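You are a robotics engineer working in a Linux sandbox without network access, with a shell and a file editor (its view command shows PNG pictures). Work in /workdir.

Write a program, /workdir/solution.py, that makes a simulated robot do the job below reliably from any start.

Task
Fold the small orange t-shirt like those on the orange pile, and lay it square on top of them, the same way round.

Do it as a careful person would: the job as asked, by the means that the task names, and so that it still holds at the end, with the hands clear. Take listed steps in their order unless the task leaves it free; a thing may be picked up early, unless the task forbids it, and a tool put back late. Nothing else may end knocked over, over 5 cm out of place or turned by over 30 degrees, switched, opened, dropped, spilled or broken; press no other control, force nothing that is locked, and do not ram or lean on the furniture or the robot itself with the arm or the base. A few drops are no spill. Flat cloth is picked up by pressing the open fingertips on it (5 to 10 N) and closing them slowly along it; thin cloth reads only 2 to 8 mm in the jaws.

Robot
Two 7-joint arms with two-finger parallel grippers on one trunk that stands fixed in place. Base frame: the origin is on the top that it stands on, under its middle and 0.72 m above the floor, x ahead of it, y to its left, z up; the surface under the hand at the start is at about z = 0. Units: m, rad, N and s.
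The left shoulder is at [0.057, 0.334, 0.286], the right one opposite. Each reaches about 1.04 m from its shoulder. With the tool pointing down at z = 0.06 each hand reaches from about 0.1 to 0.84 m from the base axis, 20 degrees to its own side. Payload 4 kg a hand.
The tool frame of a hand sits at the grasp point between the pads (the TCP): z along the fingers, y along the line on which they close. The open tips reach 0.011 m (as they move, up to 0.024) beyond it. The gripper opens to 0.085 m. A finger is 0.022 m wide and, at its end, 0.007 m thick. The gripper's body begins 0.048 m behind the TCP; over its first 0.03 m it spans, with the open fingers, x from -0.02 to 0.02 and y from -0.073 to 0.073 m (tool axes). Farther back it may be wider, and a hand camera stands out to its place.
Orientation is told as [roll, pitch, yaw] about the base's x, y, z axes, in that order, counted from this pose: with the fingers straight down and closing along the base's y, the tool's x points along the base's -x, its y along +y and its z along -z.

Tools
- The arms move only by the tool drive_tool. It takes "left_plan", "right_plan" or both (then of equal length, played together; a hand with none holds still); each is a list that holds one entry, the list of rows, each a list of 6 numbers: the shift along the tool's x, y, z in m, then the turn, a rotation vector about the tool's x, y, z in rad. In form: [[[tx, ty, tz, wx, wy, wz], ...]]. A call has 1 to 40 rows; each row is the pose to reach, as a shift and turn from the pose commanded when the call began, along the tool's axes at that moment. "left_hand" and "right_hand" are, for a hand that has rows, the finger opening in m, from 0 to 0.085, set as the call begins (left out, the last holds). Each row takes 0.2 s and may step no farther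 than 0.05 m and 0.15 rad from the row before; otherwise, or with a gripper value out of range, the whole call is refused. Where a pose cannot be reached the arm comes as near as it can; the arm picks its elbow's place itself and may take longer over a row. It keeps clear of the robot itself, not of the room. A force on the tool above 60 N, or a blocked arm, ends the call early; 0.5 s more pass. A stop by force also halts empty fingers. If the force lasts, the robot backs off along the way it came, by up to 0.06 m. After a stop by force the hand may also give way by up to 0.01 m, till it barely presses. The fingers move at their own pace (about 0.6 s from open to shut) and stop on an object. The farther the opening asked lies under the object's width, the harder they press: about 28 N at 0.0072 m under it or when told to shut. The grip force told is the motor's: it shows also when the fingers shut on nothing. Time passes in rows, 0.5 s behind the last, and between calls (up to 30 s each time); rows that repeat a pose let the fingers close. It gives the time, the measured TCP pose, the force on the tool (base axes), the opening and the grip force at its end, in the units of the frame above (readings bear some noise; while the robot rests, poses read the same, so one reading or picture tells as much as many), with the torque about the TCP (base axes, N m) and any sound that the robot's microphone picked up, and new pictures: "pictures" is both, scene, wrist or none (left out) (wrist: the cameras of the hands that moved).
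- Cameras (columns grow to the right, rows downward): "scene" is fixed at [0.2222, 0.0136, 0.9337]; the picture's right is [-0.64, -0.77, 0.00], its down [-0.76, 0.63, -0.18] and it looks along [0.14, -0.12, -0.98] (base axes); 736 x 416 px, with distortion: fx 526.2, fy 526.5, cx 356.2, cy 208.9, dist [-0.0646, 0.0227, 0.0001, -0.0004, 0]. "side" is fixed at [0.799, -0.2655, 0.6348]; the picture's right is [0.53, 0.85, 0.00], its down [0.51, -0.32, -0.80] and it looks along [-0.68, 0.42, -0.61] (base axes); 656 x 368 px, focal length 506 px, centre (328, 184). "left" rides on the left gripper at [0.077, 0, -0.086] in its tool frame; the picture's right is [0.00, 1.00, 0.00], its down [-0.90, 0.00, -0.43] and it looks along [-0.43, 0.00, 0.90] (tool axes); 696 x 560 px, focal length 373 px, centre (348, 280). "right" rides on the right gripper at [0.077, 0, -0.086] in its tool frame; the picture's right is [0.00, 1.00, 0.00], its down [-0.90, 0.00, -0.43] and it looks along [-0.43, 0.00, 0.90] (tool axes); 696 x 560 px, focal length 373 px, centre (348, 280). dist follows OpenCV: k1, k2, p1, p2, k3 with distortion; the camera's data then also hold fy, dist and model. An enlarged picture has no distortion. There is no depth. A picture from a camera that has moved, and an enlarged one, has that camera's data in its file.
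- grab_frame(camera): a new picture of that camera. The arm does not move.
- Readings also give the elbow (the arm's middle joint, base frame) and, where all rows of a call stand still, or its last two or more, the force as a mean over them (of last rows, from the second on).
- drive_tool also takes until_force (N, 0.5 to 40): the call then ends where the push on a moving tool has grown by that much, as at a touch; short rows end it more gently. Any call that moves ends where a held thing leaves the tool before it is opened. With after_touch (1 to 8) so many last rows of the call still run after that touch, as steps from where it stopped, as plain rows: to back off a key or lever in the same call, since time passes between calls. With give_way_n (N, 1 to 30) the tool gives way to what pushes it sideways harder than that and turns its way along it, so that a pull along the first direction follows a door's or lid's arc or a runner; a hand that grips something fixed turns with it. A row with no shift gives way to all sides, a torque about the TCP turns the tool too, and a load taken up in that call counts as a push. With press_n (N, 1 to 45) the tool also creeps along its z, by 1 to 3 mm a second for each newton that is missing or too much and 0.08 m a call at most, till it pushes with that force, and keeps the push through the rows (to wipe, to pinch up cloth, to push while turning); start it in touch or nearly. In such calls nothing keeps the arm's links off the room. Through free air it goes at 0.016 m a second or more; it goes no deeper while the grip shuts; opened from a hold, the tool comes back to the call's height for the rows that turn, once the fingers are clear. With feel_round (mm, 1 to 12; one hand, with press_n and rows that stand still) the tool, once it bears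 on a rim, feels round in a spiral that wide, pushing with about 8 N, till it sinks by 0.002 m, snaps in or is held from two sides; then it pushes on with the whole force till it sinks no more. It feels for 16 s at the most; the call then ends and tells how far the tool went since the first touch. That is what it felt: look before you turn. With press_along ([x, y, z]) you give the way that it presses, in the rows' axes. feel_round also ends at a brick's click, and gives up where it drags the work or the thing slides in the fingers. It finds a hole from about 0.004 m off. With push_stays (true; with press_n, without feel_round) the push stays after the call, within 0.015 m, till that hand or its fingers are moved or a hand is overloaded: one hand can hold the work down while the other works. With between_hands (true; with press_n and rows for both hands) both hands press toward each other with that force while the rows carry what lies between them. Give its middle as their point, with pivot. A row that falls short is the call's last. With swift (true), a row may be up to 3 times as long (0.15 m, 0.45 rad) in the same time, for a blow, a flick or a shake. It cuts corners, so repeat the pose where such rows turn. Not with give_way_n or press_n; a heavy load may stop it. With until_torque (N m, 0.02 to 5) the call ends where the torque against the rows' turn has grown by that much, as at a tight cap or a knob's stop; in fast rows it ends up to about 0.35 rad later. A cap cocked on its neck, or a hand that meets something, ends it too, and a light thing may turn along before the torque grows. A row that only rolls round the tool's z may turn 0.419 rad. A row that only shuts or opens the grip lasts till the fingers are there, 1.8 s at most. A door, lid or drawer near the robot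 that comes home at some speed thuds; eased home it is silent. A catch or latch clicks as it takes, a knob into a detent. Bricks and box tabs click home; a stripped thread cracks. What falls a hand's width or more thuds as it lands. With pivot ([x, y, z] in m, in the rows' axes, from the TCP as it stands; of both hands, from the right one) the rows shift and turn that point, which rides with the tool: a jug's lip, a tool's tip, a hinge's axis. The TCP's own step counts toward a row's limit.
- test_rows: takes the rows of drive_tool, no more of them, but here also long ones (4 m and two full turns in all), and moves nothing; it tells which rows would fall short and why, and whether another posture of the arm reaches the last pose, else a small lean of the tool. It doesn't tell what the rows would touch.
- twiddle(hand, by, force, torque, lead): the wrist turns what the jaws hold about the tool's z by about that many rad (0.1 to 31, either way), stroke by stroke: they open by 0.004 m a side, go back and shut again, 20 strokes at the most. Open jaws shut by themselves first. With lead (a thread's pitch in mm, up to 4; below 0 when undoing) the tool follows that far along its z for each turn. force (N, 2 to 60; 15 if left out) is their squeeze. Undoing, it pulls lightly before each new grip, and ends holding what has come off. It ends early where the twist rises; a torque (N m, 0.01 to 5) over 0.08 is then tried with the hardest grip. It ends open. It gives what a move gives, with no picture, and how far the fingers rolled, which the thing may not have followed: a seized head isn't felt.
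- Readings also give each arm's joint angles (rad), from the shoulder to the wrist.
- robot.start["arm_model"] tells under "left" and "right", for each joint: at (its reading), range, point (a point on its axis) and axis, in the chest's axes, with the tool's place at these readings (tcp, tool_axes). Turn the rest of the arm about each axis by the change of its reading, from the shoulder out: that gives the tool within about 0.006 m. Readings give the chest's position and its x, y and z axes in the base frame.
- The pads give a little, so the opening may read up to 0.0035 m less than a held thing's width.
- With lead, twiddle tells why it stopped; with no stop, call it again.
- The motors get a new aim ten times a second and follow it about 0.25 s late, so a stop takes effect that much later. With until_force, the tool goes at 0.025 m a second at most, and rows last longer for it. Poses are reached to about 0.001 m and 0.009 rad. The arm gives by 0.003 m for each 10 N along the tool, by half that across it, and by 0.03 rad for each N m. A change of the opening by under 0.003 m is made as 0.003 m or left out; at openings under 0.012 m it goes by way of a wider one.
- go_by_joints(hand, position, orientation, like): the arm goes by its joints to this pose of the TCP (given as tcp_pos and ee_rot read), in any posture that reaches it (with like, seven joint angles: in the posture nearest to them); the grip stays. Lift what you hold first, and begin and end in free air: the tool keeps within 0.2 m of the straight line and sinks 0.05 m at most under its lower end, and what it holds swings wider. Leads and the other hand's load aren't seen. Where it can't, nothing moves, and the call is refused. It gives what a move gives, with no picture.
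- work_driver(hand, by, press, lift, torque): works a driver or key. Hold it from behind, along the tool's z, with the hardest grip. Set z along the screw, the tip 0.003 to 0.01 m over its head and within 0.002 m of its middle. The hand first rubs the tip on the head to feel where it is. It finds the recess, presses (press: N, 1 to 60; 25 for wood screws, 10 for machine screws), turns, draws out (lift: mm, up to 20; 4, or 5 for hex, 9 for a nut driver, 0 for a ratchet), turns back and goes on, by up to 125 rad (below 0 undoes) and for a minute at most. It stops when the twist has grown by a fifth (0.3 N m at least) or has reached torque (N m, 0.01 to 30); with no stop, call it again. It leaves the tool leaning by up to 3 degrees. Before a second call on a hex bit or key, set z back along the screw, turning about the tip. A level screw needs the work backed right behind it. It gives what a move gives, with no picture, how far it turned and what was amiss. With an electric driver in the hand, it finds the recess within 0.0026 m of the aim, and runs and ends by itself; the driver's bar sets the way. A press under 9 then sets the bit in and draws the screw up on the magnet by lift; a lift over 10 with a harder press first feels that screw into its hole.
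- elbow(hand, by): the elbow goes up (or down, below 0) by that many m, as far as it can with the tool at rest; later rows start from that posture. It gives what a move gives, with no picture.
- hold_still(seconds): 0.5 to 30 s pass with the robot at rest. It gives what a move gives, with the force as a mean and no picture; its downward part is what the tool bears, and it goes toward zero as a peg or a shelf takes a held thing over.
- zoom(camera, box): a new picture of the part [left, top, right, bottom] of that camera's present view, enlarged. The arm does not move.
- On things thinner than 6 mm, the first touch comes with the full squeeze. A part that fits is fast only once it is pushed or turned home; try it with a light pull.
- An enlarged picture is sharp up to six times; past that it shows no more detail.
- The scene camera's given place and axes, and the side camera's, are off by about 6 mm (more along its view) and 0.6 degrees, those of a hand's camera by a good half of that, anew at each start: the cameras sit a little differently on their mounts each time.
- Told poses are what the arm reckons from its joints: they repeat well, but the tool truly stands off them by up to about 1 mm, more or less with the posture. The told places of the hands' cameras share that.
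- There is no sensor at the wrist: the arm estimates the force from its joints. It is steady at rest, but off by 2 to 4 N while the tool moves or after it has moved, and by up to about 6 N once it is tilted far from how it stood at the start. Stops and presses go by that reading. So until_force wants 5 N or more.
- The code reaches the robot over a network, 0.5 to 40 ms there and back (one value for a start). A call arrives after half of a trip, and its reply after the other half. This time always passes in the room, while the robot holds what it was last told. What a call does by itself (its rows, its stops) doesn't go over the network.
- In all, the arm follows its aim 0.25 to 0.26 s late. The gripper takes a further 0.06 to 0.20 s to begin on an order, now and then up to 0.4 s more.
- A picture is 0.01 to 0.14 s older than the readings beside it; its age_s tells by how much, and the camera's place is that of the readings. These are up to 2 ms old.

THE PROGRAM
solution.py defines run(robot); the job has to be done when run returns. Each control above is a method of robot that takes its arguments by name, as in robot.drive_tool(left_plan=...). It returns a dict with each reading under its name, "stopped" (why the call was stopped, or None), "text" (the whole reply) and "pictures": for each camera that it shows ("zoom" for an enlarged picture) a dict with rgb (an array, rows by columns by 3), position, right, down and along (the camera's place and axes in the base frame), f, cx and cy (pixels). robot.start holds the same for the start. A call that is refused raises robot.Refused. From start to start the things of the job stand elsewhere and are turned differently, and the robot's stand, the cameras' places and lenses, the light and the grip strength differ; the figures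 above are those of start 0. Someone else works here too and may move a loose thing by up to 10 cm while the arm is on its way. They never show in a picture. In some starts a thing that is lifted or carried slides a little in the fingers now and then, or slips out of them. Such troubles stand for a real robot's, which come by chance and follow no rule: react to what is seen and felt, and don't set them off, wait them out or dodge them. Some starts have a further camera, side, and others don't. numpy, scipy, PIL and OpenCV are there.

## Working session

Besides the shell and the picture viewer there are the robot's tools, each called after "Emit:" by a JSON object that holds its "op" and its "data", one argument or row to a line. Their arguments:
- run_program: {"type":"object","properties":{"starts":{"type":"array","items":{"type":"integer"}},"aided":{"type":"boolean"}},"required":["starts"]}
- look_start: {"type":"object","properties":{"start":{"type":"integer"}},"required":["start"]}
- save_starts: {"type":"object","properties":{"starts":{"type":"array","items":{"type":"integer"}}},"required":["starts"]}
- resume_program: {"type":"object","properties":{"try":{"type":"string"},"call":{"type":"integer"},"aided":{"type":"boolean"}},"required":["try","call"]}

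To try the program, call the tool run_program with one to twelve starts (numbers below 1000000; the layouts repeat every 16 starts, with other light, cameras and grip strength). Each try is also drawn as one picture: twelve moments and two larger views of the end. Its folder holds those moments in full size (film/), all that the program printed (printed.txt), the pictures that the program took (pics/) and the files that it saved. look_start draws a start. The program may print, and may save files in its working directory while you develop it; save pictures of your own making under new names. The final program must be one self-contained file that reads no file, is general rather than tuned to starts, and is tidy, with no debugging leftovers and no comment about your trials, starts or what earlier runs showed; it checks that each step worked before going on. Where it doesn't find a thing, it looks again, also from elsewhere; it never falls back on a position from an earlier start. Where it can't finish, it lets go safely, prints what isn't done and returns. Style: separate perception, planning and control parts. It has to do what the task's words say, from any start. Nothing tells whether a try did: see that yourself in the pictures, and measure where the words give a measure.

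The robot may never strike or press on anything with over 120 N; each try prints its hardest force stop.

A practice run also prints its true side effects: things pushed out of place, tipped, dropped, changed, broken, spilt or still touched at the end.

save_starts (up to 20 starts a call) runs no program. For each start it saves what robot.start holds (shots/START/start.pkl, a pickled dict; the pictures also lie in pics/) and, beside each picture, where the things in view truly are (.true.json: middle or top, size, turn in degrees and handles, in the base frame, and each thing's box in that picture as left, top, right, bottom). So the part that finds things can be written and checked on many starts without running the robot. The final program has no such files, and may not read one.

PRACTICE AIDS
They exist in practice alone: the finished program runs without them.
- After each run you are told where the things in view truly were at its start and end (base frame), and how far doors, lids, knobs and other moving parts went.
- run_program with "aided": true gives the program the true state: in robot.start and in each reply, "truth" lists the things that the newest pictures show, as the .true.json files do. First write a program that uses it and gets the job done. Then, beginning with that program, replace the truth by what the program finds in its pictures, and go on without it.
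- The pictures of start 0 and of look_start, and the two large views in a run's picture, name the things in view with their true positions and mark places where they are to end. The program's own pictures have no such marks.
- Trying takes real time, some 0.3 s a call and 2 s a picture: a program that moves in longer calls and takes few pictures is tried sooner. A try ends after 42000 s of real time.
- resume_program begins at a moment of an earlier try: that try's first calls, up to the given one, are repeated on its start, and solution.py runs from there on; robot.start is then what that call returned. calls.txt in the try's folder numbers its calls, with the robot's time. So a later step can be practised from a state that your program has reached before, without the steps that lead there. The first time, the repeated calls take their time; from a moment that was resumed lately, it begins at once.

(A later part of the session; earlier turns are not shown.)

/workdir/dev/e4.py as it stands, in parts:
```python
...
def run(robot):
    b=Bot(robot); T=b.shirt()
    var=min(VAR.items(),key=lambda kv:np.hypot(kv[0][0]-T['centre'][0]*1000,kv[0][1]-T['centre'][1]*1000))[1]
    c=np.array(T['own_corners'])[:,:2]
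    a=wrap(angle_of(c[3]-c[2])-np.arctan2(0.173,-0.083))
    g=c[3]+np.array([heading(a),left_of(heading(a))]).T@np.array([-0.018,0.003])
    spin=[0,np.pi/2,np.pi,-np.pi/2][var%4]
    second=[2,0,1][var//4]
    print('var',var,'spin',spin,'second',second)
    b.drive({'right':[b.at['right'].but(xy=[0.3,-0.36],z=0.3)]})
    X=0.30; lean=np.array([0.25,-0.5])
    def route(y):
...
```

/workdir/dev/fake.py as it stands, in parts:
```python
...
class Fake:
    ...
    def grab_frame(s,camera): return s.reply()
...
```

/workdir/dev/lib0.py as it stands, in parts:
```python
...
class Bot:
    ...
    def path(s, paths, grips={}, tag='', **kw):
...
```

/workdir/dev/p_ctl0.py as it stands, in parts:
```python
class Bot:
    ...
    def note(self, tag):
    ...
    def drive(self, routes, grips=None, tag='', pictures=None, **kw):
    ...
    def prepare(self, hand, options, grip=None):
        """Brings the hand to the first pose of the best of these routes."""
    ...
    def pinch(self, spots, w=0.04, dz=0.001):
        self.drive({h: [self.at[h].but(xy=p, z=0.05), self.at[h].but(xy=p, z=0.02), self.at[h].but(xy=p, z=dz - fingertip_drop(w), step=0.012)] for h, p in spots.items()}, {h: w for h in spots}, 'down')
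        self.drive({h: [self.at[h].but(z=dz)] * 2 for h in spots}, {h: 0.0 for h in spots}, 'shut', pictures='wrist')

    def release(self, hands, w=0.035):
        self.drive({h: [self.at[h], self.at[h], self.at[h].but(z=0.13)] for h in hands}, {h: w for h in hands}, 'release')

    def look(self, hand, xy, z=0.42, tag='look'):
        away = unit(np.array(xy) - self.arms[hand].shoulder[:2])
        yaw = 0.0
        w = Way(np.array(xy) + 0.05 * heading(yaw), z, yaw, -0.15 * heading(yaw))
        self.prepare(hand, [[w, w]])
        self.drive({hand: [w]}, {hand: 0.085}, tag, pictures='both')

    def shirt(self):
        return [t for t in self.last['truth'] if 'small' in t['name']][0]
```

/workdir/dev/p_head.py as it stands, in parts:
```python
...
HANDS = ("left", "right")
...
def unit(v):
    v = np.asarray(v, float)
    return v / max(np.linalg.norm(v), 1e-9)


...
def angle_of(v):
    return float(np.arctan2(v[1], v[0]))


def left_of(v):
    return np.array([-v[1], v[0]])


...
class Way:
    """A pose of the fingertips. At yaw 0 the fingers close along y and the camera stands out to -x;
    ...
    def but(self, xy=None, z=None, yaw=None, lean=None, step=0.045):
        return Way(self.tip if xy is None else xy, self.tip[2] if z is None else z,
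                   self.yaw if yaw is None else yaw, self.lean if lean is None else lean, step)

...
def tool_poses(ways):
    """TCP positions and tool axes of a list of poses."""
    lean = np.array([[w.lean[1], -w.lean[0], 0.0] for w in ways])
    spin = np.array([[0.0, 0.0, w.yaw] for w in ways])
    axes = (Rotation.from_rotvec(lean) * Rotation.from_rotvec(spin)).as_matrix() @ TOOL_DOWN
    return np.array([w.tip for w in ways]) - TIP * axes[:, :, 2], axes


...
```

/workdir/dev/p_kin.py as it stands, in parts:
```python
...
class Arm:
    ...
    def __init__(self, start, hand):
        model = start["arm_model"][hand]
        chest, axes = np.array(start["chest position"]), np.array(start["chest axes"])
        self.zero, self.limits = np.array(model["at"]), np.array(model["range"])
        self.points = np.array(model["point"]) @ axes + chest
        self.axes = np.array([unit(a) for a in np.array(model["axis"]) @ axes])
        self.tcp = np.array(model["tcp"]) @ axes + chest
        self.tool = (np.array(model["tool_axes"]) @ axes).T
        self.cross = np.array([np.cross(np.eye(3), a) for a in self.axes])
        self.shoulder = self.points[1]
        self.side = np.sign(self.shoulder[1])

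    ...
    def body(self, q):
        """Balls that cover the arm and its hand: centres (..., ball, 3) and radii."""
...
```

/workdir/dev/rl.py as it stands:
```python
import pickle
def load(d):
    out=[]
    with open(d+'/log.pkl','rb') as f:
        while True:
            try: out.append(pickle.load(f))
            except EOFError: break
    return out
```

Emit:
{"op": "run_program", "data": {
  "starts": [0,7,13,3,4,10,12,1,9,6,14,11],
  "aided": true
}}

```text
start 0: the program ran to its end; ended at 87 s after 22 calls; force stops 0; side effects: none; picture: runs/007_start0/film.png
truly, at the start (base frame, m): small orange t-shirt middle [0.353, -0.044, 0.026], its own corners (two of the hem, then the upper outer ends) [[0.336, -0.036, 0.001], [0.363, -0.097, 0.001], [0.38, -0.135, 0.005], [0.297, 0.038, 0.001]], the middle of its top edge [0.338, -0.158, 0.001], 24% lying open; folded orange t-shirt middle [0.465, 0.335, 0.031], turned 102.0 degrees; folded orange t-shirt middle [0.454, 0.323, 0.01], turned 99.0 degrees; clothes brush middle [0.265, 0.4, 0.015], turned 96.0 degrees; grey returns basket middle [0.435, -0.4, 0.025], turned 90.0 degrees
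truly, at the end (base frame, m): small orange t-shirt middle [0.427, 0.001, 0.008], its own corners (two of the hem, then the upper outer ends) [[0.269, 0.194, 0.006], [0.202, -0.113, 0.004], [0.52, -0.246, 0.006], [0.514, 0.197, 0.004]], the middle of its top edge [0.433, -0.024, 0.007], 72% lying open; clothes brush middle [0.265, 0.4, 0.015], turned 96.0 degrees; folded orange t-shirt middle [0.465, 0.335, 0.031], turned 102.0 degrees; folded orange t-shirt middle [0.454, 0.323, 0.01], turned 99.0 degrees
var 0 spin 0 second 2

start 7: the program ran to its end; ended at 85 s after 22 calls; force stops 0; side effects: none; picture: runs/007_start7/film.png
truly, at the start (base frame, m): small orange t-shirt middle [0.333, -0.018, 0.026], its own corners (two of the hem, then the upper outer ends) [[0.318, -0.007, 0.001], [0.331, -0.072, 0.001], [0.339, -0.113, 0.005], [0.295, 0.073, 0.001]], the middle of its top edge [0.294, -0.127, 0.001], 24% lying open; folded orange t-shirt middle [0.474, 0.35, 0.031], turned 90.0 degrees; folded orange t-shirt middle [0.464, 0.347, 0.01], turned 87.0 degrees; grey returns basket middle [0.435, -0.4, 0.025], turned 90.0 degrees; clothes brush middle [0.265, 0.4, 0.015], turned 96.0 degrees
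truly, at the end (base frame, m): small orange t-shirt middle [0.484, -0.003, 0.013], its own corners (two of the hem, then the upper outer ends) [[0.343, 0.026, 0.015], [0.463, -0.209, 0.002], [0.525, -0.181, 0.015], [0.534, 0.209, 0.03]], the middle of its top edge [0.418, 0.03, 0.002], 36% lying open; clothes brush middle [0.265, 0.4, 0.015], turned 96.0 degrees; folded orange t-shirt middle [0.474, 0.35, 0.031], turned 90.0 degrees; folded orange t-shirt middle [0.464, 0.347, 0.01], turned 87.0 degrees
var 1 spin 1.5707963267948966 second 2

start 13: the program ran to its end; ended at 87 s after 22 calls; force stops 0; side effects: none; picture: runs/007_start13/film.png
truly, at the start (base frame, m): small orange t-shirt middle [0.347, -0.033, 0.026], its own corners (two of the hem, then the upper outer ends) [[0.329, -0.028, 0.001], [0.366, -0.084, 0.001], [0.389, -0.118, 0.005], [0.277, 0.037, 0.001]], the middle of its top edge [0.353, -0.148, 0.001], 24% lying open; folded orange t-shirt middle [0.47, 0.376, 0.031], turned 84.0 degrees; folded orange t-shirt middle [0.46, 0.379, 0.01], turned 81.0 degrees; grey returns basket middle [0.435, -0.4, 0.025], turned 90.0 degrees; clothes brush middle [0.265, 0.4, 0.015], turned 96.0 degrees
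truly, at the end (base frame, m): small orange t-shirt middle [0.41, 0.007, 0.005], its own corners (two of the hem, then the upper outer ends) [[0.466, -0.087, 0.002], [0.447, -0.256, 0.012], [0.178, -0.072, 0.001], [0.536, 0.213, 0.014]], the middle of its top edge [0.296, 0.154, 0.002], 81% lying open; clothes brush middle [0.265, 0.4, 0.015], turned 96.0 degrees; folded orange t-shirt middle [0.47, 0.376, 0.031], turned 84.0 degrees; folded orange t-shirt middle [0.46, 0.379, 0.01], turned 81.0 degrees
var 2 spin 3.141592653589793 second 2

start 3: the program ran to its end; ended at 95 s after 22 calls; force stops 0; side effects: none; picture: runs/007_start3/film.png
truly, at the start (base frame, m): small orange t-shirt middle [0.343, -0.012, 0.026], its own corners (two of the hem, then the upper outer ends) [[0.324, -0.014, 0.001], [0.379, -0.052, 0.001], [0.414, -0.075, 0.005], [0.251, 0.027, 0.001]], the middle of its top edge [0.392, -0.117, 0.001], 24% lying open; folded orange t-shirt middle [0.46, 0.379, 0.031], turned 84.0 degrees; folded orange t-shirt middle [0.45, 0.383, 0.01], turned 81.0 degrees; grey returns basket middle [0.435, -0.4, 0.025], turned 90.0 degrees; clothes brush middle [0.265, 0.4, 0.015], turned 96.0 degrees
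truly, at the end (base frame, m): small orange t-shirt middle [0.471, -0.064, 0.008], its own corners (two of the hem, then the upper outer ends) [[0.397, -0.065, 0.002], [0.488, -0.303, 0.012], [0.331, -0.218, 0.001], [0.543, 0.175, 0.018]], the middle of its top edge [0.347, 0.035, 0.002], 60% lying open; clothes brush middle [0.265, 0.4, 0.015], turned 96.0 degrees; folded orange t-shirt middle [0.46, 0.379, 0.031], turned 84.0 degrees; folded orange t-shirt middle [0.45, 0.383, 0.01], turned 81.0 degrees
var 3 spin -1.5707963267948966 second 2

start 4: the program ran to its end; ended at 92 s after 22 calls; force stops 0; side effects: none; picture: runs/007_start4/film.png
truly, at the start (base frame, m): small orange t-shirt middle [0.374, 0.043, 0.026], its own corners (two of the hem, then the upper outer ends) [[0.358, 0.053, 0.001], [0.38, -0.01, 0.001], [0.395, -0.049, 0.005], [0.323, 0.128, 0.001]], the middle of its top edge [0.353, -0.07, 0.001], 24% lying open; grey returns basket middle [0.435, -0.4, 0.025], turned 90.0 degrees; folded orange t-shirt middle [0.46, 0.425, 0.031], turned 81.0 degrees; folded orange t-shirt middle [0.45, 0.428, 0.01], turned 78.0 degrees; clothes brush middle [0.265, 0.4, 0.015], turned 96.0 degrees
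truly, at the end (base frame, m): small orange t-shirt middle [0.459, -0.103, 0.013], its own corners (two of the hem, then the upper outer ends) [[0.528, -0.144, 0.013], [0.27, -0.152, 0.002], [0.389, -0.206, 0.001], [0.524, 0.078, 0.002]], the middle of its top edge [0.441, -0.121, 0.021], 36% lying open; clothes brush middle [0.265, 0.4, 0.015], turned 96.0 degrees; folded orange t-shirt middle [0.46, 0.425, 0.031], turned 81.0 degrees; folded orange t-shirt middle [0.45, 0.428, 0.01], turned 78.0 degrees
var 4 spin 0 second 0

start 10: the program ran to its end; ended at 88 s after 22 calls; force stops 0; side effects: none; picture: runs/007_start10/film.png
truly, at the start (base frame, m): small orange t-shirt middle [0.359, -0.073, 0.026], its own corners (two of the hem, then the upper outer ends) [[0.341, -0.07, 0.001], [0.384, -0.121, 0.001], [0.411, -0.153, 0.005], [0.282, -0.012, 0.001]], the middle of its top edge [0.379, -0.187, 0.001], 24% lying open; grey returns basket middle [0.435, -0.4, 0.025], turned 90.0 degrees; folded orange t-shirt middle [0.47, 0.328, 0.031], turned 94.0 degrees; folded orange t-shirt middle [0.458, 0.322, 0.01], turned 91.0 degrees; clothes brush middle [0.265, 0.4, 0.015], turned 96.0 degrees
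truly, at the end (base frame, m): small orange t-shirt middle [0.366, 0.021, 0.008], its own corners (two of the hem, then the upper outer ends) [[0.525, -0.155, 0.014], [0.319, -0.166, 0.002], [0.163, 0.066, 0.001], [0.571, 0.109, 0.001]], the middle of its top edge [0.331, 0.059, 0.002], 69% lying open; clothes brush middle [0.265, 0.4, 0.015], turned 96.0 degrees; folded orange t-shirt middle [0.47, 0.328, 0.031], turned 94.0 degrees; folded orange t-shirt middle [0.458, 0.322, 0.01], turned 91.0 degrees
var 5 spin 1.5707963267948966 second 0

start 12: the program ran to its end; ended at 82 s after 22 calls; force stops 0; side effects: none; picture: runs/007_start12/film.png
truly, at the start (base frame, m): small orange t-shirt middle [0.315, 0.042, 0.026], its own corners (two of the hem, then the upper outer ends) [[0.298, 0.05, 0.001], [0.327, -0.011, 0.001], [0.345, -0.049, 0.005], [0.256, 0.121, 0.001]], the middle of its top edge [0.305, -0.073, 0.001], 24% lying open; grey returns basket middle [0.435, -0.4, 0.025], turned 90.0 degrees; folded orange t-shirt middle [0.462, 0.391, 0.031], turned 108.0 degrees; folded orange t-shirt middle [0.453, 0.381, 0.01], turned 105.0 degrees; clothes brush middle [0.265, 0.4, 0.015], turned 96.0 degrees
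truly, at the end (base frame, m): small orange t-shirt middle [0.459, -0.067, 0.011], its own corners (two of the hem, then the upper outer ends) [[0.533, -0.157, 0.032], [0.392, -0.249, 0.002], [0.402, -0.218, 0.001], [0.532, 0.124, 0.009]], the middle of its top edge [0.354, 0.006, 0.002], 44% lying open; clothes brush middle [0.265, 0.4, 0.015], turned 96.0 degrees; folded orange t-shirt middle [0.462, 0.391, 0.031], turned 108.0 degrees; folded orange t-shirt middle [0.453, 0.381, 0.01], turned 105.0 degrees
var 6 spin 3.141592653589793 second 0

start 1: the program ran to its end; ended at 93 s after 22 calls; force stops 0; side effects: none; picture: runs/007_start1/film.png
truly, at the start (base frame, m): small orange t-shirt middle [0.411, -0.03, 0.026], its own corners (two of the hem, then the upper outer ends) [[0.393, -0.022, 0.001], [0.424, -0.082, 0.001], [0.443, -0.119, 0.005], [0.35, 0.049, 0.001]], the middle of its top edge [0.403, -0.144, 0.001], 24% lying open; folded orange t-shirt middle [0.457, 0.317, 0.031], turned 91.0 degrees; folded orange t-shirt middle [0.447, 0.313, 0.01], turned 88.0 degrees; grey returns basket middle [0.435, -0.4, 0.025], turned 90.0 degrees; clothes brush middle [0.265, 0.4, 0.015], turned 96.0 degrees
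truly, at the end (base frame, m): small orange t-shirt middle [0.437, -0.084, 0.011], its own corners (two of the hem, then the upper outer ends) [[0.342, -0.096, 0.002], [0.378, -0.225, 0.013], [0.306, -0.245, 0.004], [0.531, 0.12, 0.012]], the middle of its top edge [0.33, 0.003, 0.002], 50% lying open; clothes brush middle [0.265, 0.4, 0.015], turned 96.0 degrees; folded orange t-shirt middle [0.457, 0.317, 0.031], turned 91.0 degrees; folded orange t-shirt middle [0.447, 0.313, 0.01], turned 88.0 degrees
var 7 spin -1.5707963267948966 second 0

start 9: the program ran to its end; ended at 88 s after 22 calls; force stops 0; side effects: none; picture: runs/007_start9/film.png
truly, at the start (base frame, m): small orange t-shirt middle [0.299, 0.028, 0.026], its own corners (two of the hem, then the upper outer ends) [[0.282, 0.034, 0.001], [0.317, -0.023, 0.001], [0.339, -0.059, 0.005], [0.232, 0.101, 0.001]], the middle of its top edge [0.302, -0.087, 0.001], 24% lying open; grey returns basket middle [0.335, -0.4, 0.025], turned 90.0 degrees; folded orange t-shirt middle [0.379, 0.429, 0.031], turned 82.0 degrees; folded orange t-shirt middle [0.369, 0.433, 0.01], turned 79.0 degrees
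truly, at the end (base frame, m): small orange t-shirt middle [0.48, -0.033, 0.014], its own corners (two of the hem, then the upper outer ends) [[0.339, -0.023, 0.002], [0.528, -0.24, 0.007], [0.486, -0.243, 0.003], [0.515, 0.199, 0.004]], the middle of its top edge [0.441, -0.025, 0.022], 37% lying open; folded orange t-shirt middle [0.379, 0.429, 0.031], turned 82.0 degrees; folded orange t-shirt middle [0.369, 0.433, 0.01], turned 79.0 degrees; clothes brush middle [0.165, 0.4, 0.015], turned 96.0 degrees
var 8 spin 0 second 1

start 6: the program ran to its end; ended at 87 s after 22 calls; force stops 0; side effects: none; picture: runs/007_start6/film.png
truly, at the start (base frame, m): small orange t-shirt middle [0.286, 0.016, 0.026], its own corners (two of the hem, then the upper outer ends) [[0.267, 0.02, 0.001], [0.309, -0.032, 0.001], [0.336, -0.065, 0.005], [0.21, 0.08, 0.001]], the middle of its top edge [0.302, -0.098, 0.001], 24% lying open; folded orange t-shirt middle [0.425, 0.356, 0.031], turned 100.0 degrees; folded orange t-shirt middle [0.414, 0.344, 0.01], turned 97.0 degrees; grey returns basket middle [0.385, -0.35, 0.025], turned 90.0 degrees; clothes brush middle [0.215, 0.45, 0.015], turned 96.0 degrees
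truly, at the end (base frame, m): small orange t-shirt middle [0.443, 0.019, 0.007], its own corners (two of the hem, then the upper outer ends) [[0.393, -0.015, 0.003], [0.551, -0.204, 0.017], [0.234, -0.099, 0.007], [0.573, 0.195, 0.003]], the middle of its top edge [0.333, 0.114, 0.002], 63% lying open; folded orange t-shirt middle [0.425, 0.356, 0.031], turned 100.0 degrees; clothes brush middle [0.215, 0.45, 0.015], turned 96.0 degrees; folded orange t-shirt middle [0.414, 0.344, 0.01], turned 97.0 degrees
var 9 spin 1.5707963267948966 second 1

start 14: the program ran to its end; ended at 84 s after 22 calls; force stops 0; side effects: none; picture: runs/007_start14/film.png
truly, at the start (base frame, m): small orange t-shirt middle [0.302, 0.05, 0.026], its own corners (two of the hem, then the upper outer ends) [[0.283, 0.05, 0.001], [0.334, 0.007, 0.001], [0.366, -0.02, 0.005], [0.215, 0.098, 0.001]], the middle of its top edge [0.34, -0.059, 0.001], 24% lying open; folded orange t-shirt middle [0.406, 0.399, 0.031], turned 101.0 degrees; folded orange t-shirt middle [0.395, 0.387, 0.01], turned 98.0 degrees; grey returns basket middle [0.385, -0.35, 0.025], turned 90.0 degrees; clothes brush middle [0.215, 0.45, 0.015], turned 96.0 degrees
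truly, at the end (base frame, m): small orange t-shirt middle [0.429, 0.008, 0.007], its own corners (two of the hem, then the upper outer ends) [[0.372, -0.04, 0.002], [0.518, -0.233, 0.019], [0.225, -0.108, 0.003], [0.533, 0.197, 0.005]], the middle of its top edge [0.306, 0.138, 0.002], 68% lying open; folded orange t-shirt middle [0.406, 0.399, 0.031], turned 101.0 degrees; clothes brush middle [0.215, 0.45, 0.015], turned 96.0 degrees; folded orange t-shirt middle [0.395, 0.387, 0.01], turned 98.0 degrees
var 10 spin 3.141592653589793 second 1

start 11: the program ran to its end; ended at 88 s after 22 calls; force stops 0; side effects: none; picture: runs/007_start11/film.png
truly, at the start (base frame, m): small orange t-shirt middle [0.356, 0.048, 0.026], its own corners (two of the hem, then the upper outer ends) [[0.34, 0.058, 0.001], [0.362, -0.005, 0.001], [0.377, -0.045, 0.005], [0.305, 0.133, 0.001]], the middle of its top edge [0.334, -0.065, 0.001], 24% lying open; folded orange t-shirt middle [0.465, 0.29, 0.031], turned 73.0 degrees; folded orange t-shirt middle [0.455, 0.288, 0.01], turned 71.0 degrees; grey returns basket middle [0.435, -0.4, 0.025], turned 90.0 degrees; clothes brush middle [0.265, 0.4, 0.015], turned 96.0 degrees
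truly, at the end (base frame, m): small orange t-shirt middle [0.407, 0.0, 0.008], its own corners (two of the hem, then the upper outer ends) [[0.341, -0.035, 0.002], [0.53, -0.231, 0.008], [0.201, -0.116, 0.009], [0.531, 0.193, 0.027]], the middle of its top edge [0.295, 0.127, 0.003], 64% lying open; clothes brush middle [0.265, 0.4, 0.015], turned 96.0 degrees; folded orange t-shirt middle [0.47, 0.295, 0.031], turned 86.0 degrees; folded orange t-shirt middle [0.46, 0.294, 0.01], turned 78.0 degrees
var 11 spin -1.5707963267948966 second 1
```

```bash
cd /workdir; ls runs/007_start0; python3 - <<'E'
import sys; sys.path.insert(0,'dev')
from rl import load
for tag,t,r in load('runs/007_start0'): print(tag,round(t),r['time_s'],r['left_width'],r['right_width'],end=' | ')
E
```

```text
calls.txt
film
film.png
log.pkl
pics
printed.txt
shot_01_start.pkl
shot_02_shut.pkl
shot_03_hang.pkl
shot_04_look.pkl
shot_05_shut.pkl
shot_06_hang2.pkl
shot_07_side.pkl
shot_08_look.pkl
solution.py
start 0 0.0 0.0853 0.0853 |  12 4.3 0.0853 0.0853 | joints 28 10.9 0.0853 0.0853 | down 70 12.4 0.0411 0.0853 | shut 125 13.3 0.0041 0.0853 | hang 292 16.9 0.0041 0.0853 | lay 467 20.6 0.0041 0.0853 | release 532 22.5 0.0347 0.0853 |  538 24.1 0.0347 0.0853 | joints 548 27.8 0.0347 0.0853 | look 554 28.6 0.0347 0.0853 |  566 33.1 0.0347 0.0853 | joints 596 45.5 0.0347 0.0853 | joints 637 60.5 0.0347 0.0853 | down 664 62.0 0.0405 0.0401 | shut 743 63.4 0.0065 0.0041 | hang2 895 66.2 0.0061 0.0041 | side 899 66.2 0.0061 0.0041 | lay2 1038 69.7 0.0061 0.0041 | release 1077 71.8 0.0354 0.0347 |  1083 74.1 0.0354 0.0347 | joints 1109 86.0 0.0354 0.0347 | look 1114 87.3 0.0354 0.0853 | 
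```

```bash
cd /workdir; cat > dev/viz.py <<'E'
import sys, glob, pickle, numpy as np, cv2
def proj(pic,P):
    d=np.asarray(P,float)-np.array(pic['position']); z=d@np.array(pic['along']); x=d@np.array(pic['right'])/z; y=d@np.array(pic['down'])/z
    if 'dist' in pic and pic['dist'] is not None:
        k1,k2,p1,p2,k3=pic['dist']; r=x*x+y*y; s=1+k1*r+k2*r*r+k3*r**3
        x,y=x*s+2*p1*x*y+p2*(r+2*x*x),y*s+p1*(r+2*y*y)+2*p2*x*y
    u=pic['cx']+pic['f']*x; v=pic['cy']+pic.get('fy',pic['f'])*y
    return np.where(z>0,u,-1e4),np.where(z>0,v,-1e4)
def top(pic,truth=None,c=(0.35,0.0),size=(0.6,0.68),res=0.0015,z=0.004,label=''):
    H,W=int(size[0]/res),int(size[1]/res)
    X=c[0]+(H/2-np.arange(H))*res; Y=c[1]+(W/2-np.arange(W))*res
    P=np.stack(np.broadcast_arrays(X[:,None],Y[None],z),-1); u,v=proj(pic,P)
    im=cv2.remap(np.ascontiguousarray(pic['rgb'][:,:,::-1]),u.astype('f4'),v.astype('f4'),cv2.INTER_LINEAR)
    px=lambda p:(int(W/2-(p[1]-c[1])/res),int(H/2-(p[0]-c[0])/res))
    for t in truth or []:
        if 'small' in t['name']:
            for n,p in zip(['h0','h1','s2','s3','n'],t['own_corners']+[t['neck']]):
                cv2.circle(im,px(p),3,(255,0,0),-1); cv2.putText(im,n,(px(p)[0]+4,px(p)[1]),0,0.45,(0,0,0),1)
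    cv2.putText(im,label,(4,16),0,0.55,(0,0,0),3); cv2.putText(im,label,(4,16),0,0.55,(255,255,255),1)
    return im
def grid(ims,cols,out='m.png'):
    H=max(i.shape[0] for i in ims); W=max(i.shape[1] for i in ims); R=(len(ims)+cols-1)//cols
    c=np.zeros((R*H,cols*W,3),np.uint8)
    for k,i in enumerate(ims): c[k//cols*H:k//cols*H+i.shape[0],k%cols*W:k%cols*W+i.shape[1]]=i
    cv2.imwrite(out,c)
def shot(d,pat,k=0):
    return pickle.load(open(sorted(glob.glob(f'{d}/shot_*{pat}.pkl'))[k],'rb'))
E
python3 - <<'E'
import sys; sys.path.insert(0,'dev')
from viz import *
S=[0, 7, 13, 3, 4, 10, 12, 1, 9, 6, 14, 11]
for k,out in ((0,'m.png'),(1,'m2.png')):
    ims=[]
    for s in S:
        x=shot(f'runs/007_start{s}','look',k); ims.append(top(x['pictures']['right'],x['truth'],label=str(s),size=(0.42 if k==0 else 0.55,0.68),c=(0.3 if k==0 else 0.38,0)))
    grid(ims,4,out)
E
```

```text
(no output)
```

View /workdir/m.png

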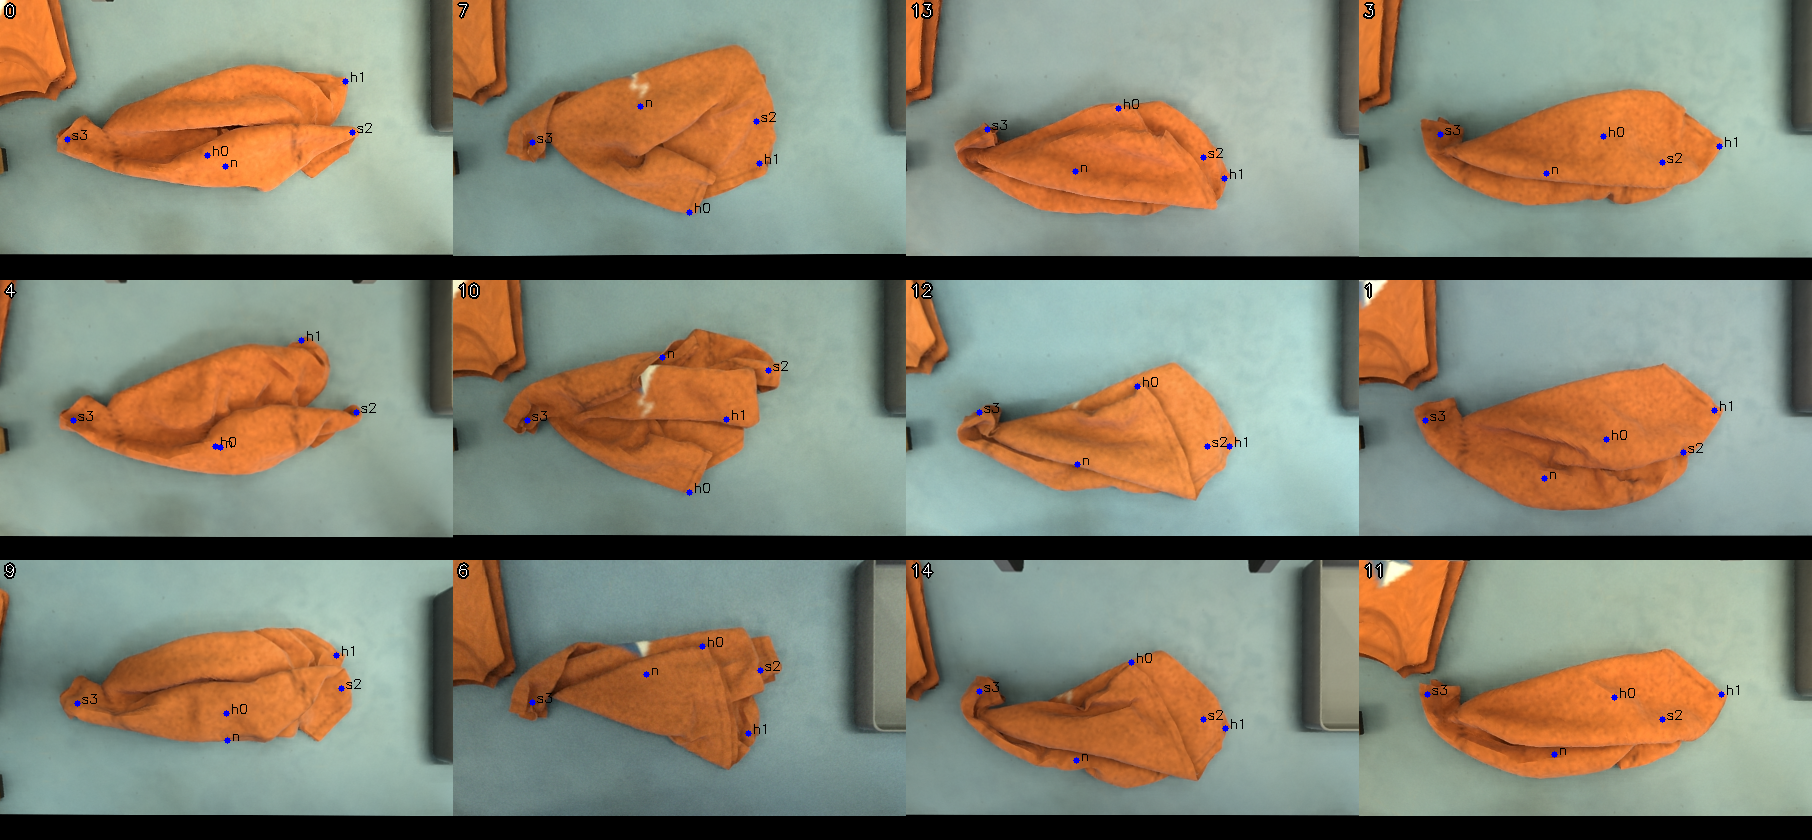

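View /workdir/m2.png

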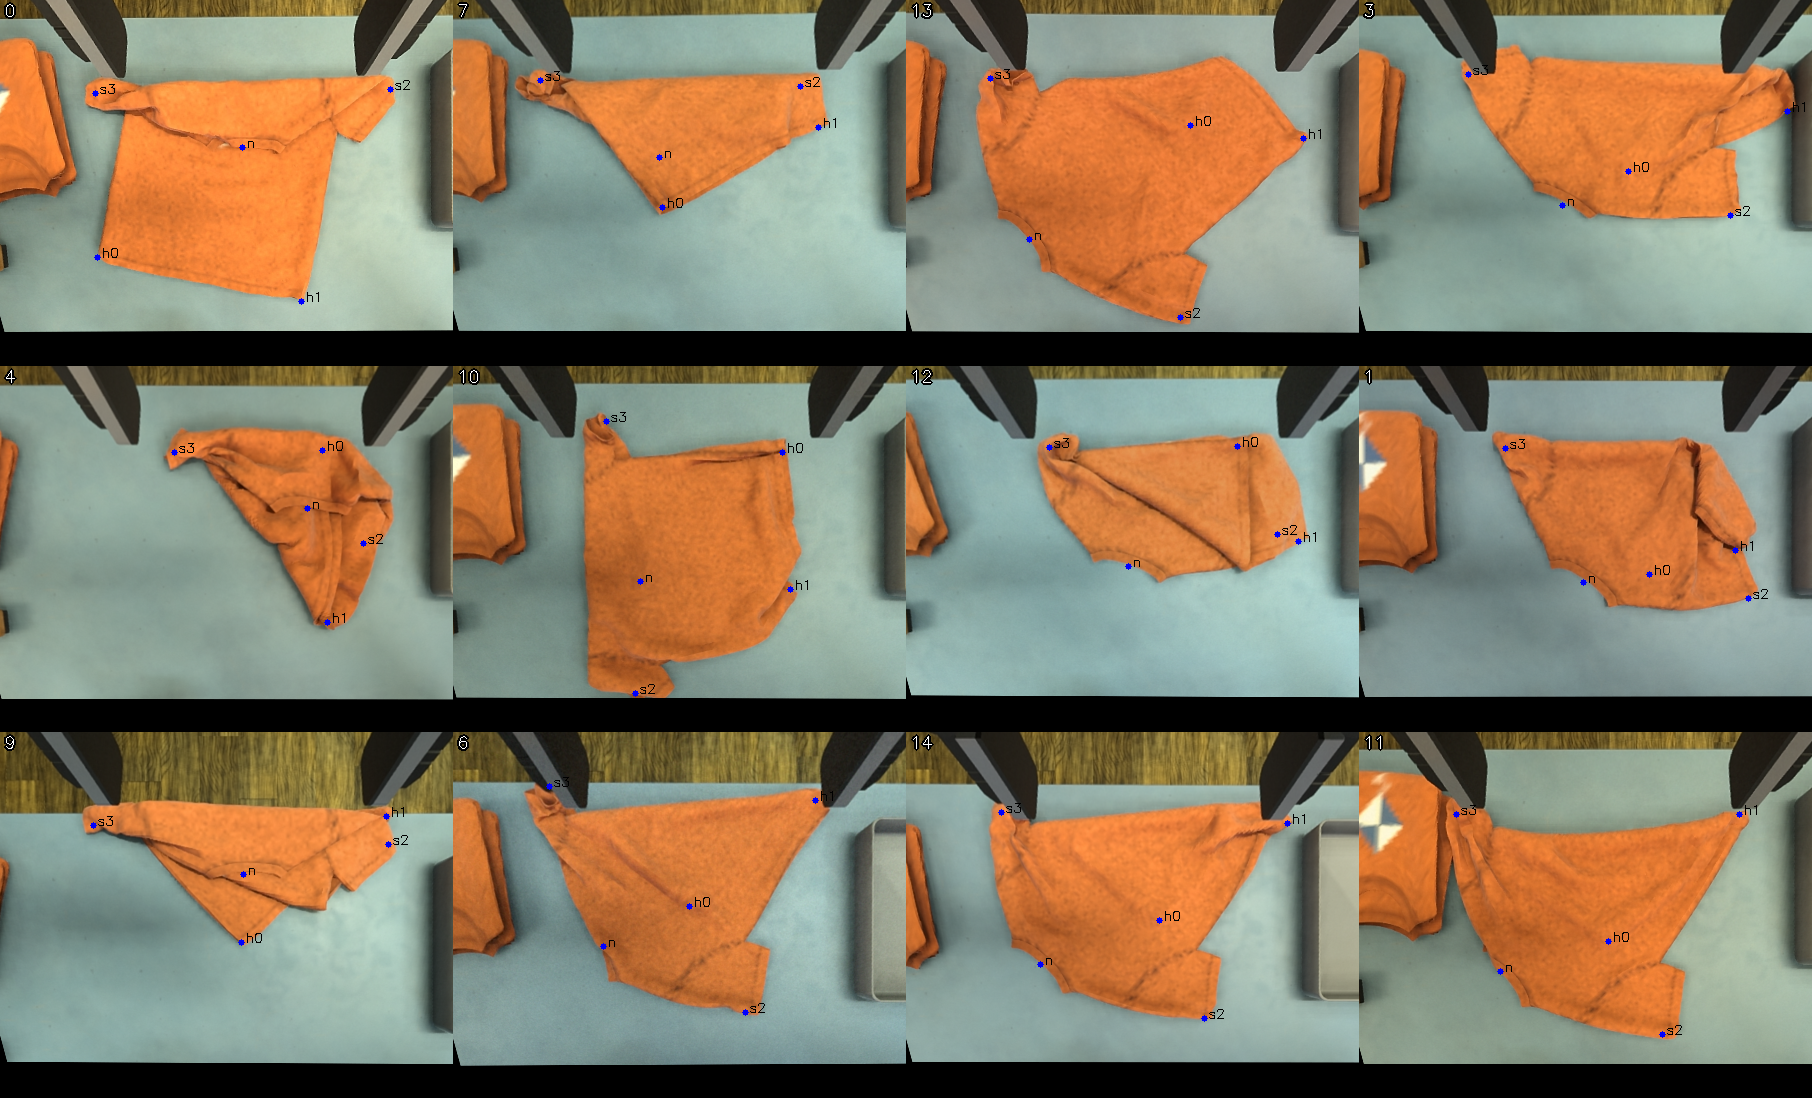

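```bash
cd /workdir
python3 - <<'E'
import pickle
d=pickle.load(open('/workdir/shots/0/start.pkl','rb'))
open('/workdir/dev/p_start.py','w').write('START = '+repr({k:d[k] for k in('arm_model','chest position','chest axes')})+'\n')
E
cat > dev/e5.py <<'E'
def side(b,tag='side'):
    b.last={**b.last,**b.robot.grab_frame(camera='side')}; b.note(tag)
def survey(b,xy=(0.33,0.0)):
    b.drive({'left':[b.at['left'].but(z=0.2),b.at['left'].but(xy=[0.3,0.4],z=0.25)],'right':[b.at['right'].but(z=0.2),b.at['right'].but(xy=[0.35,-0.3],z=0.25)]})
    b.look('right',xy,0.35); T=b.shirt()
    b.drive({'right':[b.at['right'].but(xy=[0.3,-0.36],z=0.3)]})
    return np.array(T['own_corners'])[:,:2],np.array(T['neck'][:2])
def lay_hem(b,c):
    L,R=(c[0],c[1]) if c[0][1]>c[1][1] else (c[1],c[0])
    u=unit(L-R); n=-left_of(u); yaw0=angle_of(u)
    if n@(c[2]-L)<0: n=-n
    A=L-0.014*u+0.008*n; B=R+0.014*u+0.008*n; span=np.linalg.norm(A-B)
    def route(p,s,y):
        y1=y-yaw0+np.pi/2; Y=s*span/2-0.03; ln=np.array([0.35,0])
        return [Way(p,0.12,y),Way(p,0,y),Way([0.33,Y],0.25,y1,ln*.5),Way([0.5,Y],0.43,y1,ln),Way([0.53,Y],0.43,y1,ln),
                Way([0.53,Y],0.36,y1,ln),Way([0.36,Y],0.15,y1,ln*.2),Way([0.15,Y],0.012,y1)]
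    rl=b.prepare('left',[route(A,1,yaw0+np.pi)]); rr=b.prepare('right',[route(B,-1,yaw0)])
    b.pinch({'left':A,'right':B},w=0.03)
    b.drive({'left':rl[2:5],'right':rr[2:5]},tag='hang',pictures='wrist'); side(b)
    b.drive({'left':rl[5:],'right':rr[5:]},tag='lay')
    b.release(HANDS,0.025)
def run(robot):
    b=Bot(robot); T=b.shirt(); c=np.array(T['own_corners'])[:,:2]
    if T['lies_open']>0.75:
        b.look('right',(0.4,0.05),0.2); return
    b.drive({'right':[b.at['right'].but(xy=[0.3,-0.36],z=0.3)]})
    lay_hem(b,c)
    c,n=survey(b)
E
cat dev/p_head.py dev/p_kin.py dev/p_start.py dev/p_ctl0.py dev/e5.py > solution.py; python3 dev/fake.py 0 | grep -v collide
```

```text
-- 0
sim 30 cpu 0.4
```

Emit:
{"op": "resume_program", "data": {
  "try": "runs/007_start0",
  "call": 22,
  "aided": true
}}

```text
start 0: the program ran to its end; ended at 148 s after 13 calls; force stops 0; side effects: none; picture: runs/008_start0/film.png
truly, at the start (base frame, m): small orange t-shirt middle [0.353, -0.044, 0.026], its own corners (two of the hem, then the upper outer ends) [[0.336, -0.036, 0.001], [0.363, -0.097, 0.001], [0.38, -0.135, 0.005], [0.297, 0.038, 0.001]], the middle of its top edge [0.338, -0.158, 0.001], 24% lying open; folded orange t-shirt middle [0.465, 0.335, 0.031], turned 102.0 degrees; folded orange t-shirt middle [0.454, 0.323, 0.01], turned 99.0 degrees; clothes brush middle [0.265, 0.4, 0.015], turned 96.0 degrees; grey returns basket middle [0.435, -0.4, 0.025], turned 90.0 degrees
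truly, at the end (base frame, m): small orange t-shirt middle [0.38, -0.023, 0.008], its own corners (two of the hem, then the upper outer ends) [[0.163, 0.133, 0.002], [0.171, -0.186, 0.014], [0.493, -0.223, 0.001], [0.481, 0.175, 0.001]], the middle of its top edge [0.498, -0.027, 0.002], 81% lying open; clothes brush middle [0.265, 0.4, 0.015], turned 96.0 degrees; folded orange t-shirt middle [0.465, 0.335, 0.031], turned 102.0 degrees; folded orange t-shirt middle [0.454, 0.323, 0.01], turned 99.0 degrees; grey returns basket middle [0.435, -0.4, 0.025], turned 90.0 degrees
cost right 56.12542905971296
short lay None
```

```bash
ls /workdir/runs | tail -3
```

```text
007_start7
007_start9
008_start0
```

```bash
cd /workdir; ls runs/008_start0; python3 - <<'E'
import sys; sys.path.insert(0,'dev')
from viz import *
from rl import load
d='runs/008_start0'
for tag,t,r in load(d): print(tag,round(t),r['time_s'],r['left_width'],r['right_width'],end=' | ')
for tag,t,r in load(d):
    if tag=='lay': print(r['text'])
x=shot(d,'look'); h=shot(d,'hang')
grid([top(x['pictures']['right'],x['truth'],res=0.001,size=(0.55,0.68)),shot(d,'side')['pictures']['side']['rgb'][:,:,::-1],h['pictures']['left']['rgb'][:,:,::-1],shot(d,'shut')['pictures']['left']['rgb'][:,:,::-1]],2)
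E
```

```text
calls.txt
film
film.png
log.pkl
pics
printed.txt
shot_01_start.pkl
shot_02_shut.pkl
shot_03_hang.pkl
shot_04_side.pkl
shot_05_look.pkl
solution.py
start 0 87.3 0.0354 0.0853 |  10 91.6 0.0354 0.0853 | joints 23 96.7 0.0347 0.0853 | joints 62 114.8 0.0347 0.0853 | down 77 116.3 0.0299 0.0299 | shut 116 118.0 0.0031 0.0024 | hang 203 121.7 0.0031 0.0024 | side 205 121.7 0.0031 0.0024 | lay 312 126.3 0.0031 0.002 | release 336 128.2 0.0252 0.0252 |  341 130.7 0.0252 0.0252 | joints 364 142.6 0.0252 0.0252 | look 368 143.7 0.0252 0.0847 |  375 147.7 0.0252 0.0847 | time_s: 126.3
left_tcp_pos: [0.1854, 0.1136, 0.0588]
left_ee_rot: [0.014, 0.0, -1.571]
left_wrist_force: [1.1, -2.0, -1.3]
left_wrist_torque: [0.09, 0.17, 0.2]
left_width: 0.0031
left_gripper_force: 27.6
left_joint angles: [-1.407, -0.607, -2.1, 2.452, -1.028, 0.6, -1.421]
left_elbow: [0.0051, 0.0909, 0.628]
right_tcp_pos: [0.2176, -0.1731, 0.0809]
right_ee_rot: [-0.026, 0.0, 1.573]
right_wrist_force: [-0.4, 0.0, 1.3]
right_wrist_torque: [-0.01, -0.1, 0.04]
right_width: 0.002
right_gripper_force: 27.9
right_joint angles: [0.607, 0.302, -0.241, 2.532, 0.302, 0.311, -2.695]
right_elbow: [0.165, -0.2638, 0.6881]
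right hand out of reach, approached as far as the arm can: row 14 (row 14: joint 4 at its end (1 is at the shoulder); short by 0.039 m and 0.017 rad)
left joints allow a turn about the tool's z of: [5.411, -1.222]
right joints allow a turn about the tool's z of: [0.698, -6.283]
chest position: [-0.0, 0.0, 0.2857]
chest axes: [[1.0, 0.0, 0.0], [0.0, 1.0, 0.0], [0.0, 0.0, 1.0]]
```

View /workdir/m.png

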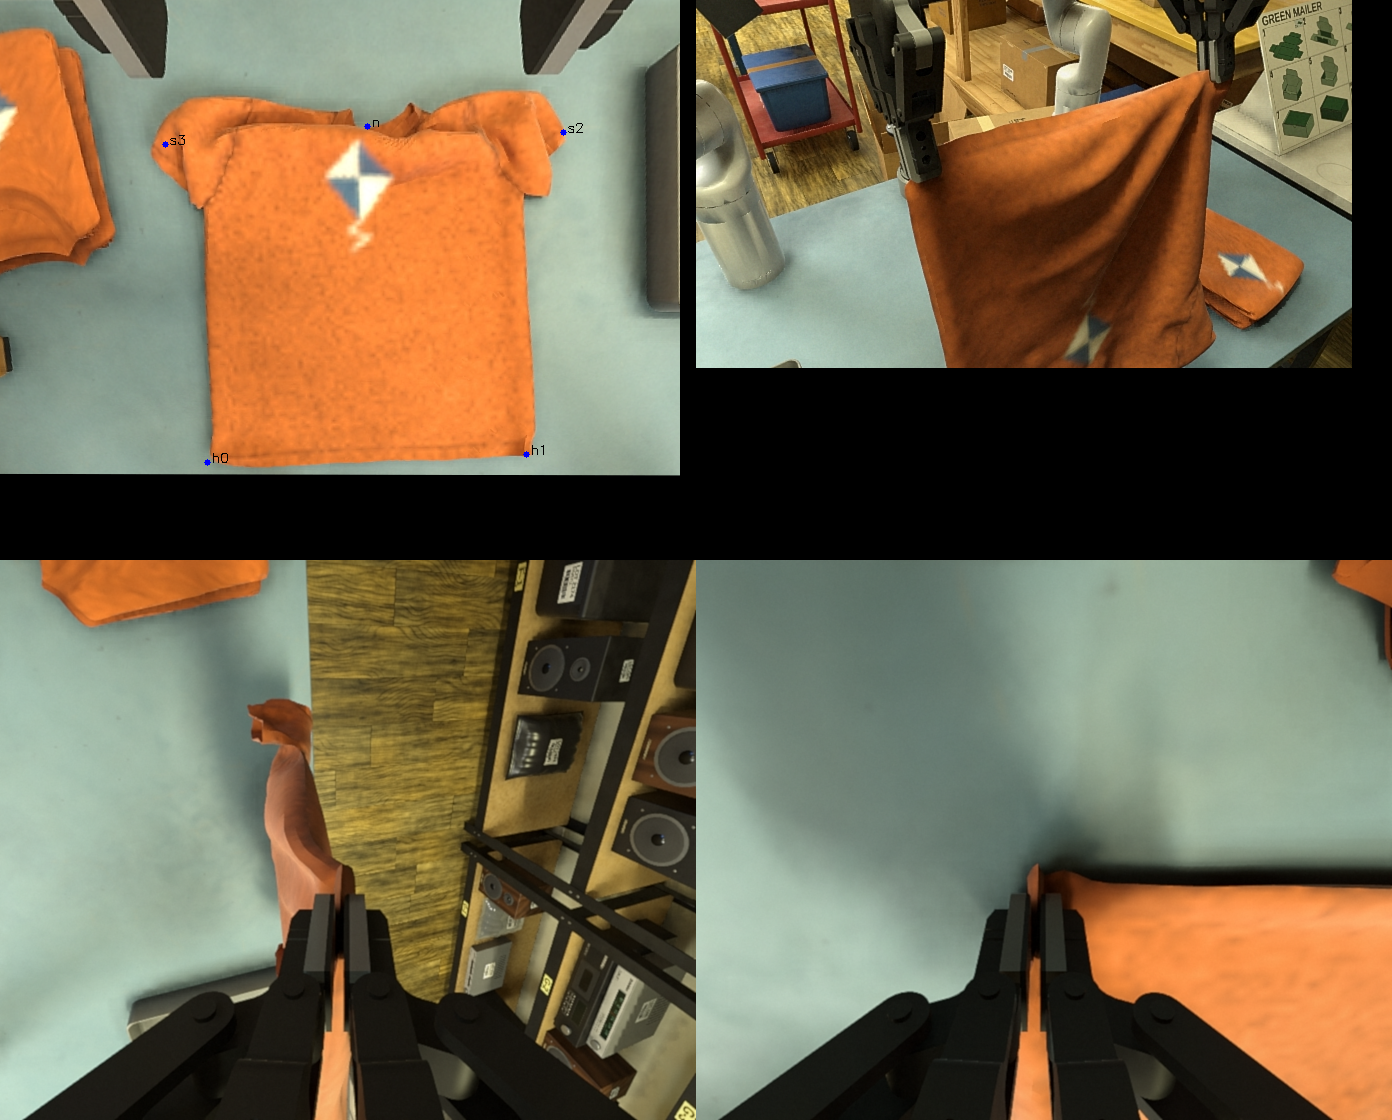

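```bash
cd /workdir
python3 - <<'E'
import sys; sys.path.insert(0,'dev')
from viz import *
x=shot('runs/007_start13','look',1)
im=top(x['pictures']['right'],None,res=0.0005,size=(0.45,0.56),c=(0.37,-0.02),z=0.003)
for k in range(0,im.shape[1],100): cv2.line(im,(k,0),(k,im.shape[0]),(90,90,90),1); cv2.putText(im,str(k),(k+2,12),0,0.4,(0,0,0),1)
for k in range(0,im.shape[0],100): cv2.line(im,(0,k),(im.shape[1],k),(90,90,90),1); cv2.putText(im,str(k),(2,k+12),0,0.4,(0,0,0),1)
cv2.imwrite('m.png',im)
rgb=top(x['pictures']['right'],None,res=0.0005,size=(0.45,0.56),c=(0.37,-0.02),z=0.003).astype(float)
m=((rgb[...,2]-rgb[...,0])>60)&(rgb[...,2]>1.3*rgb[...,1])
c=max(cv2.findContours(m.astype('u1'),cv2.RETR_EXTERNAL,cv2.CHAIN_APPROX_NONE)[0],key=len)
print(cv2.approxPolyDP(c,4,True)[:,0].tolist())
E
```

```text
[[1045, 283], [1006, 262], [883, 112], [826, 68], [787, 48], [588, 98], [464, 111], [328, 113], [246, 153], [237, 151], [220, 105], [197, 86], [138, 91], [119, 83], [94, 84], [80, 94], [56, 134], [62, 177], [49, 211], [51, 257], [74, 373], [113, 488], [114, 532], [141, 538], [165, 553], [210, 600], [238, 647], [246, 693], [288, 700], [461, 791], [557, 826], [665, 852], [692, 849], [707, 781], [743, 680], [740, 673], [676, 639], [705, 605], [875, 460], [950, 381], [1003, 347], [1044, 295]]
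```

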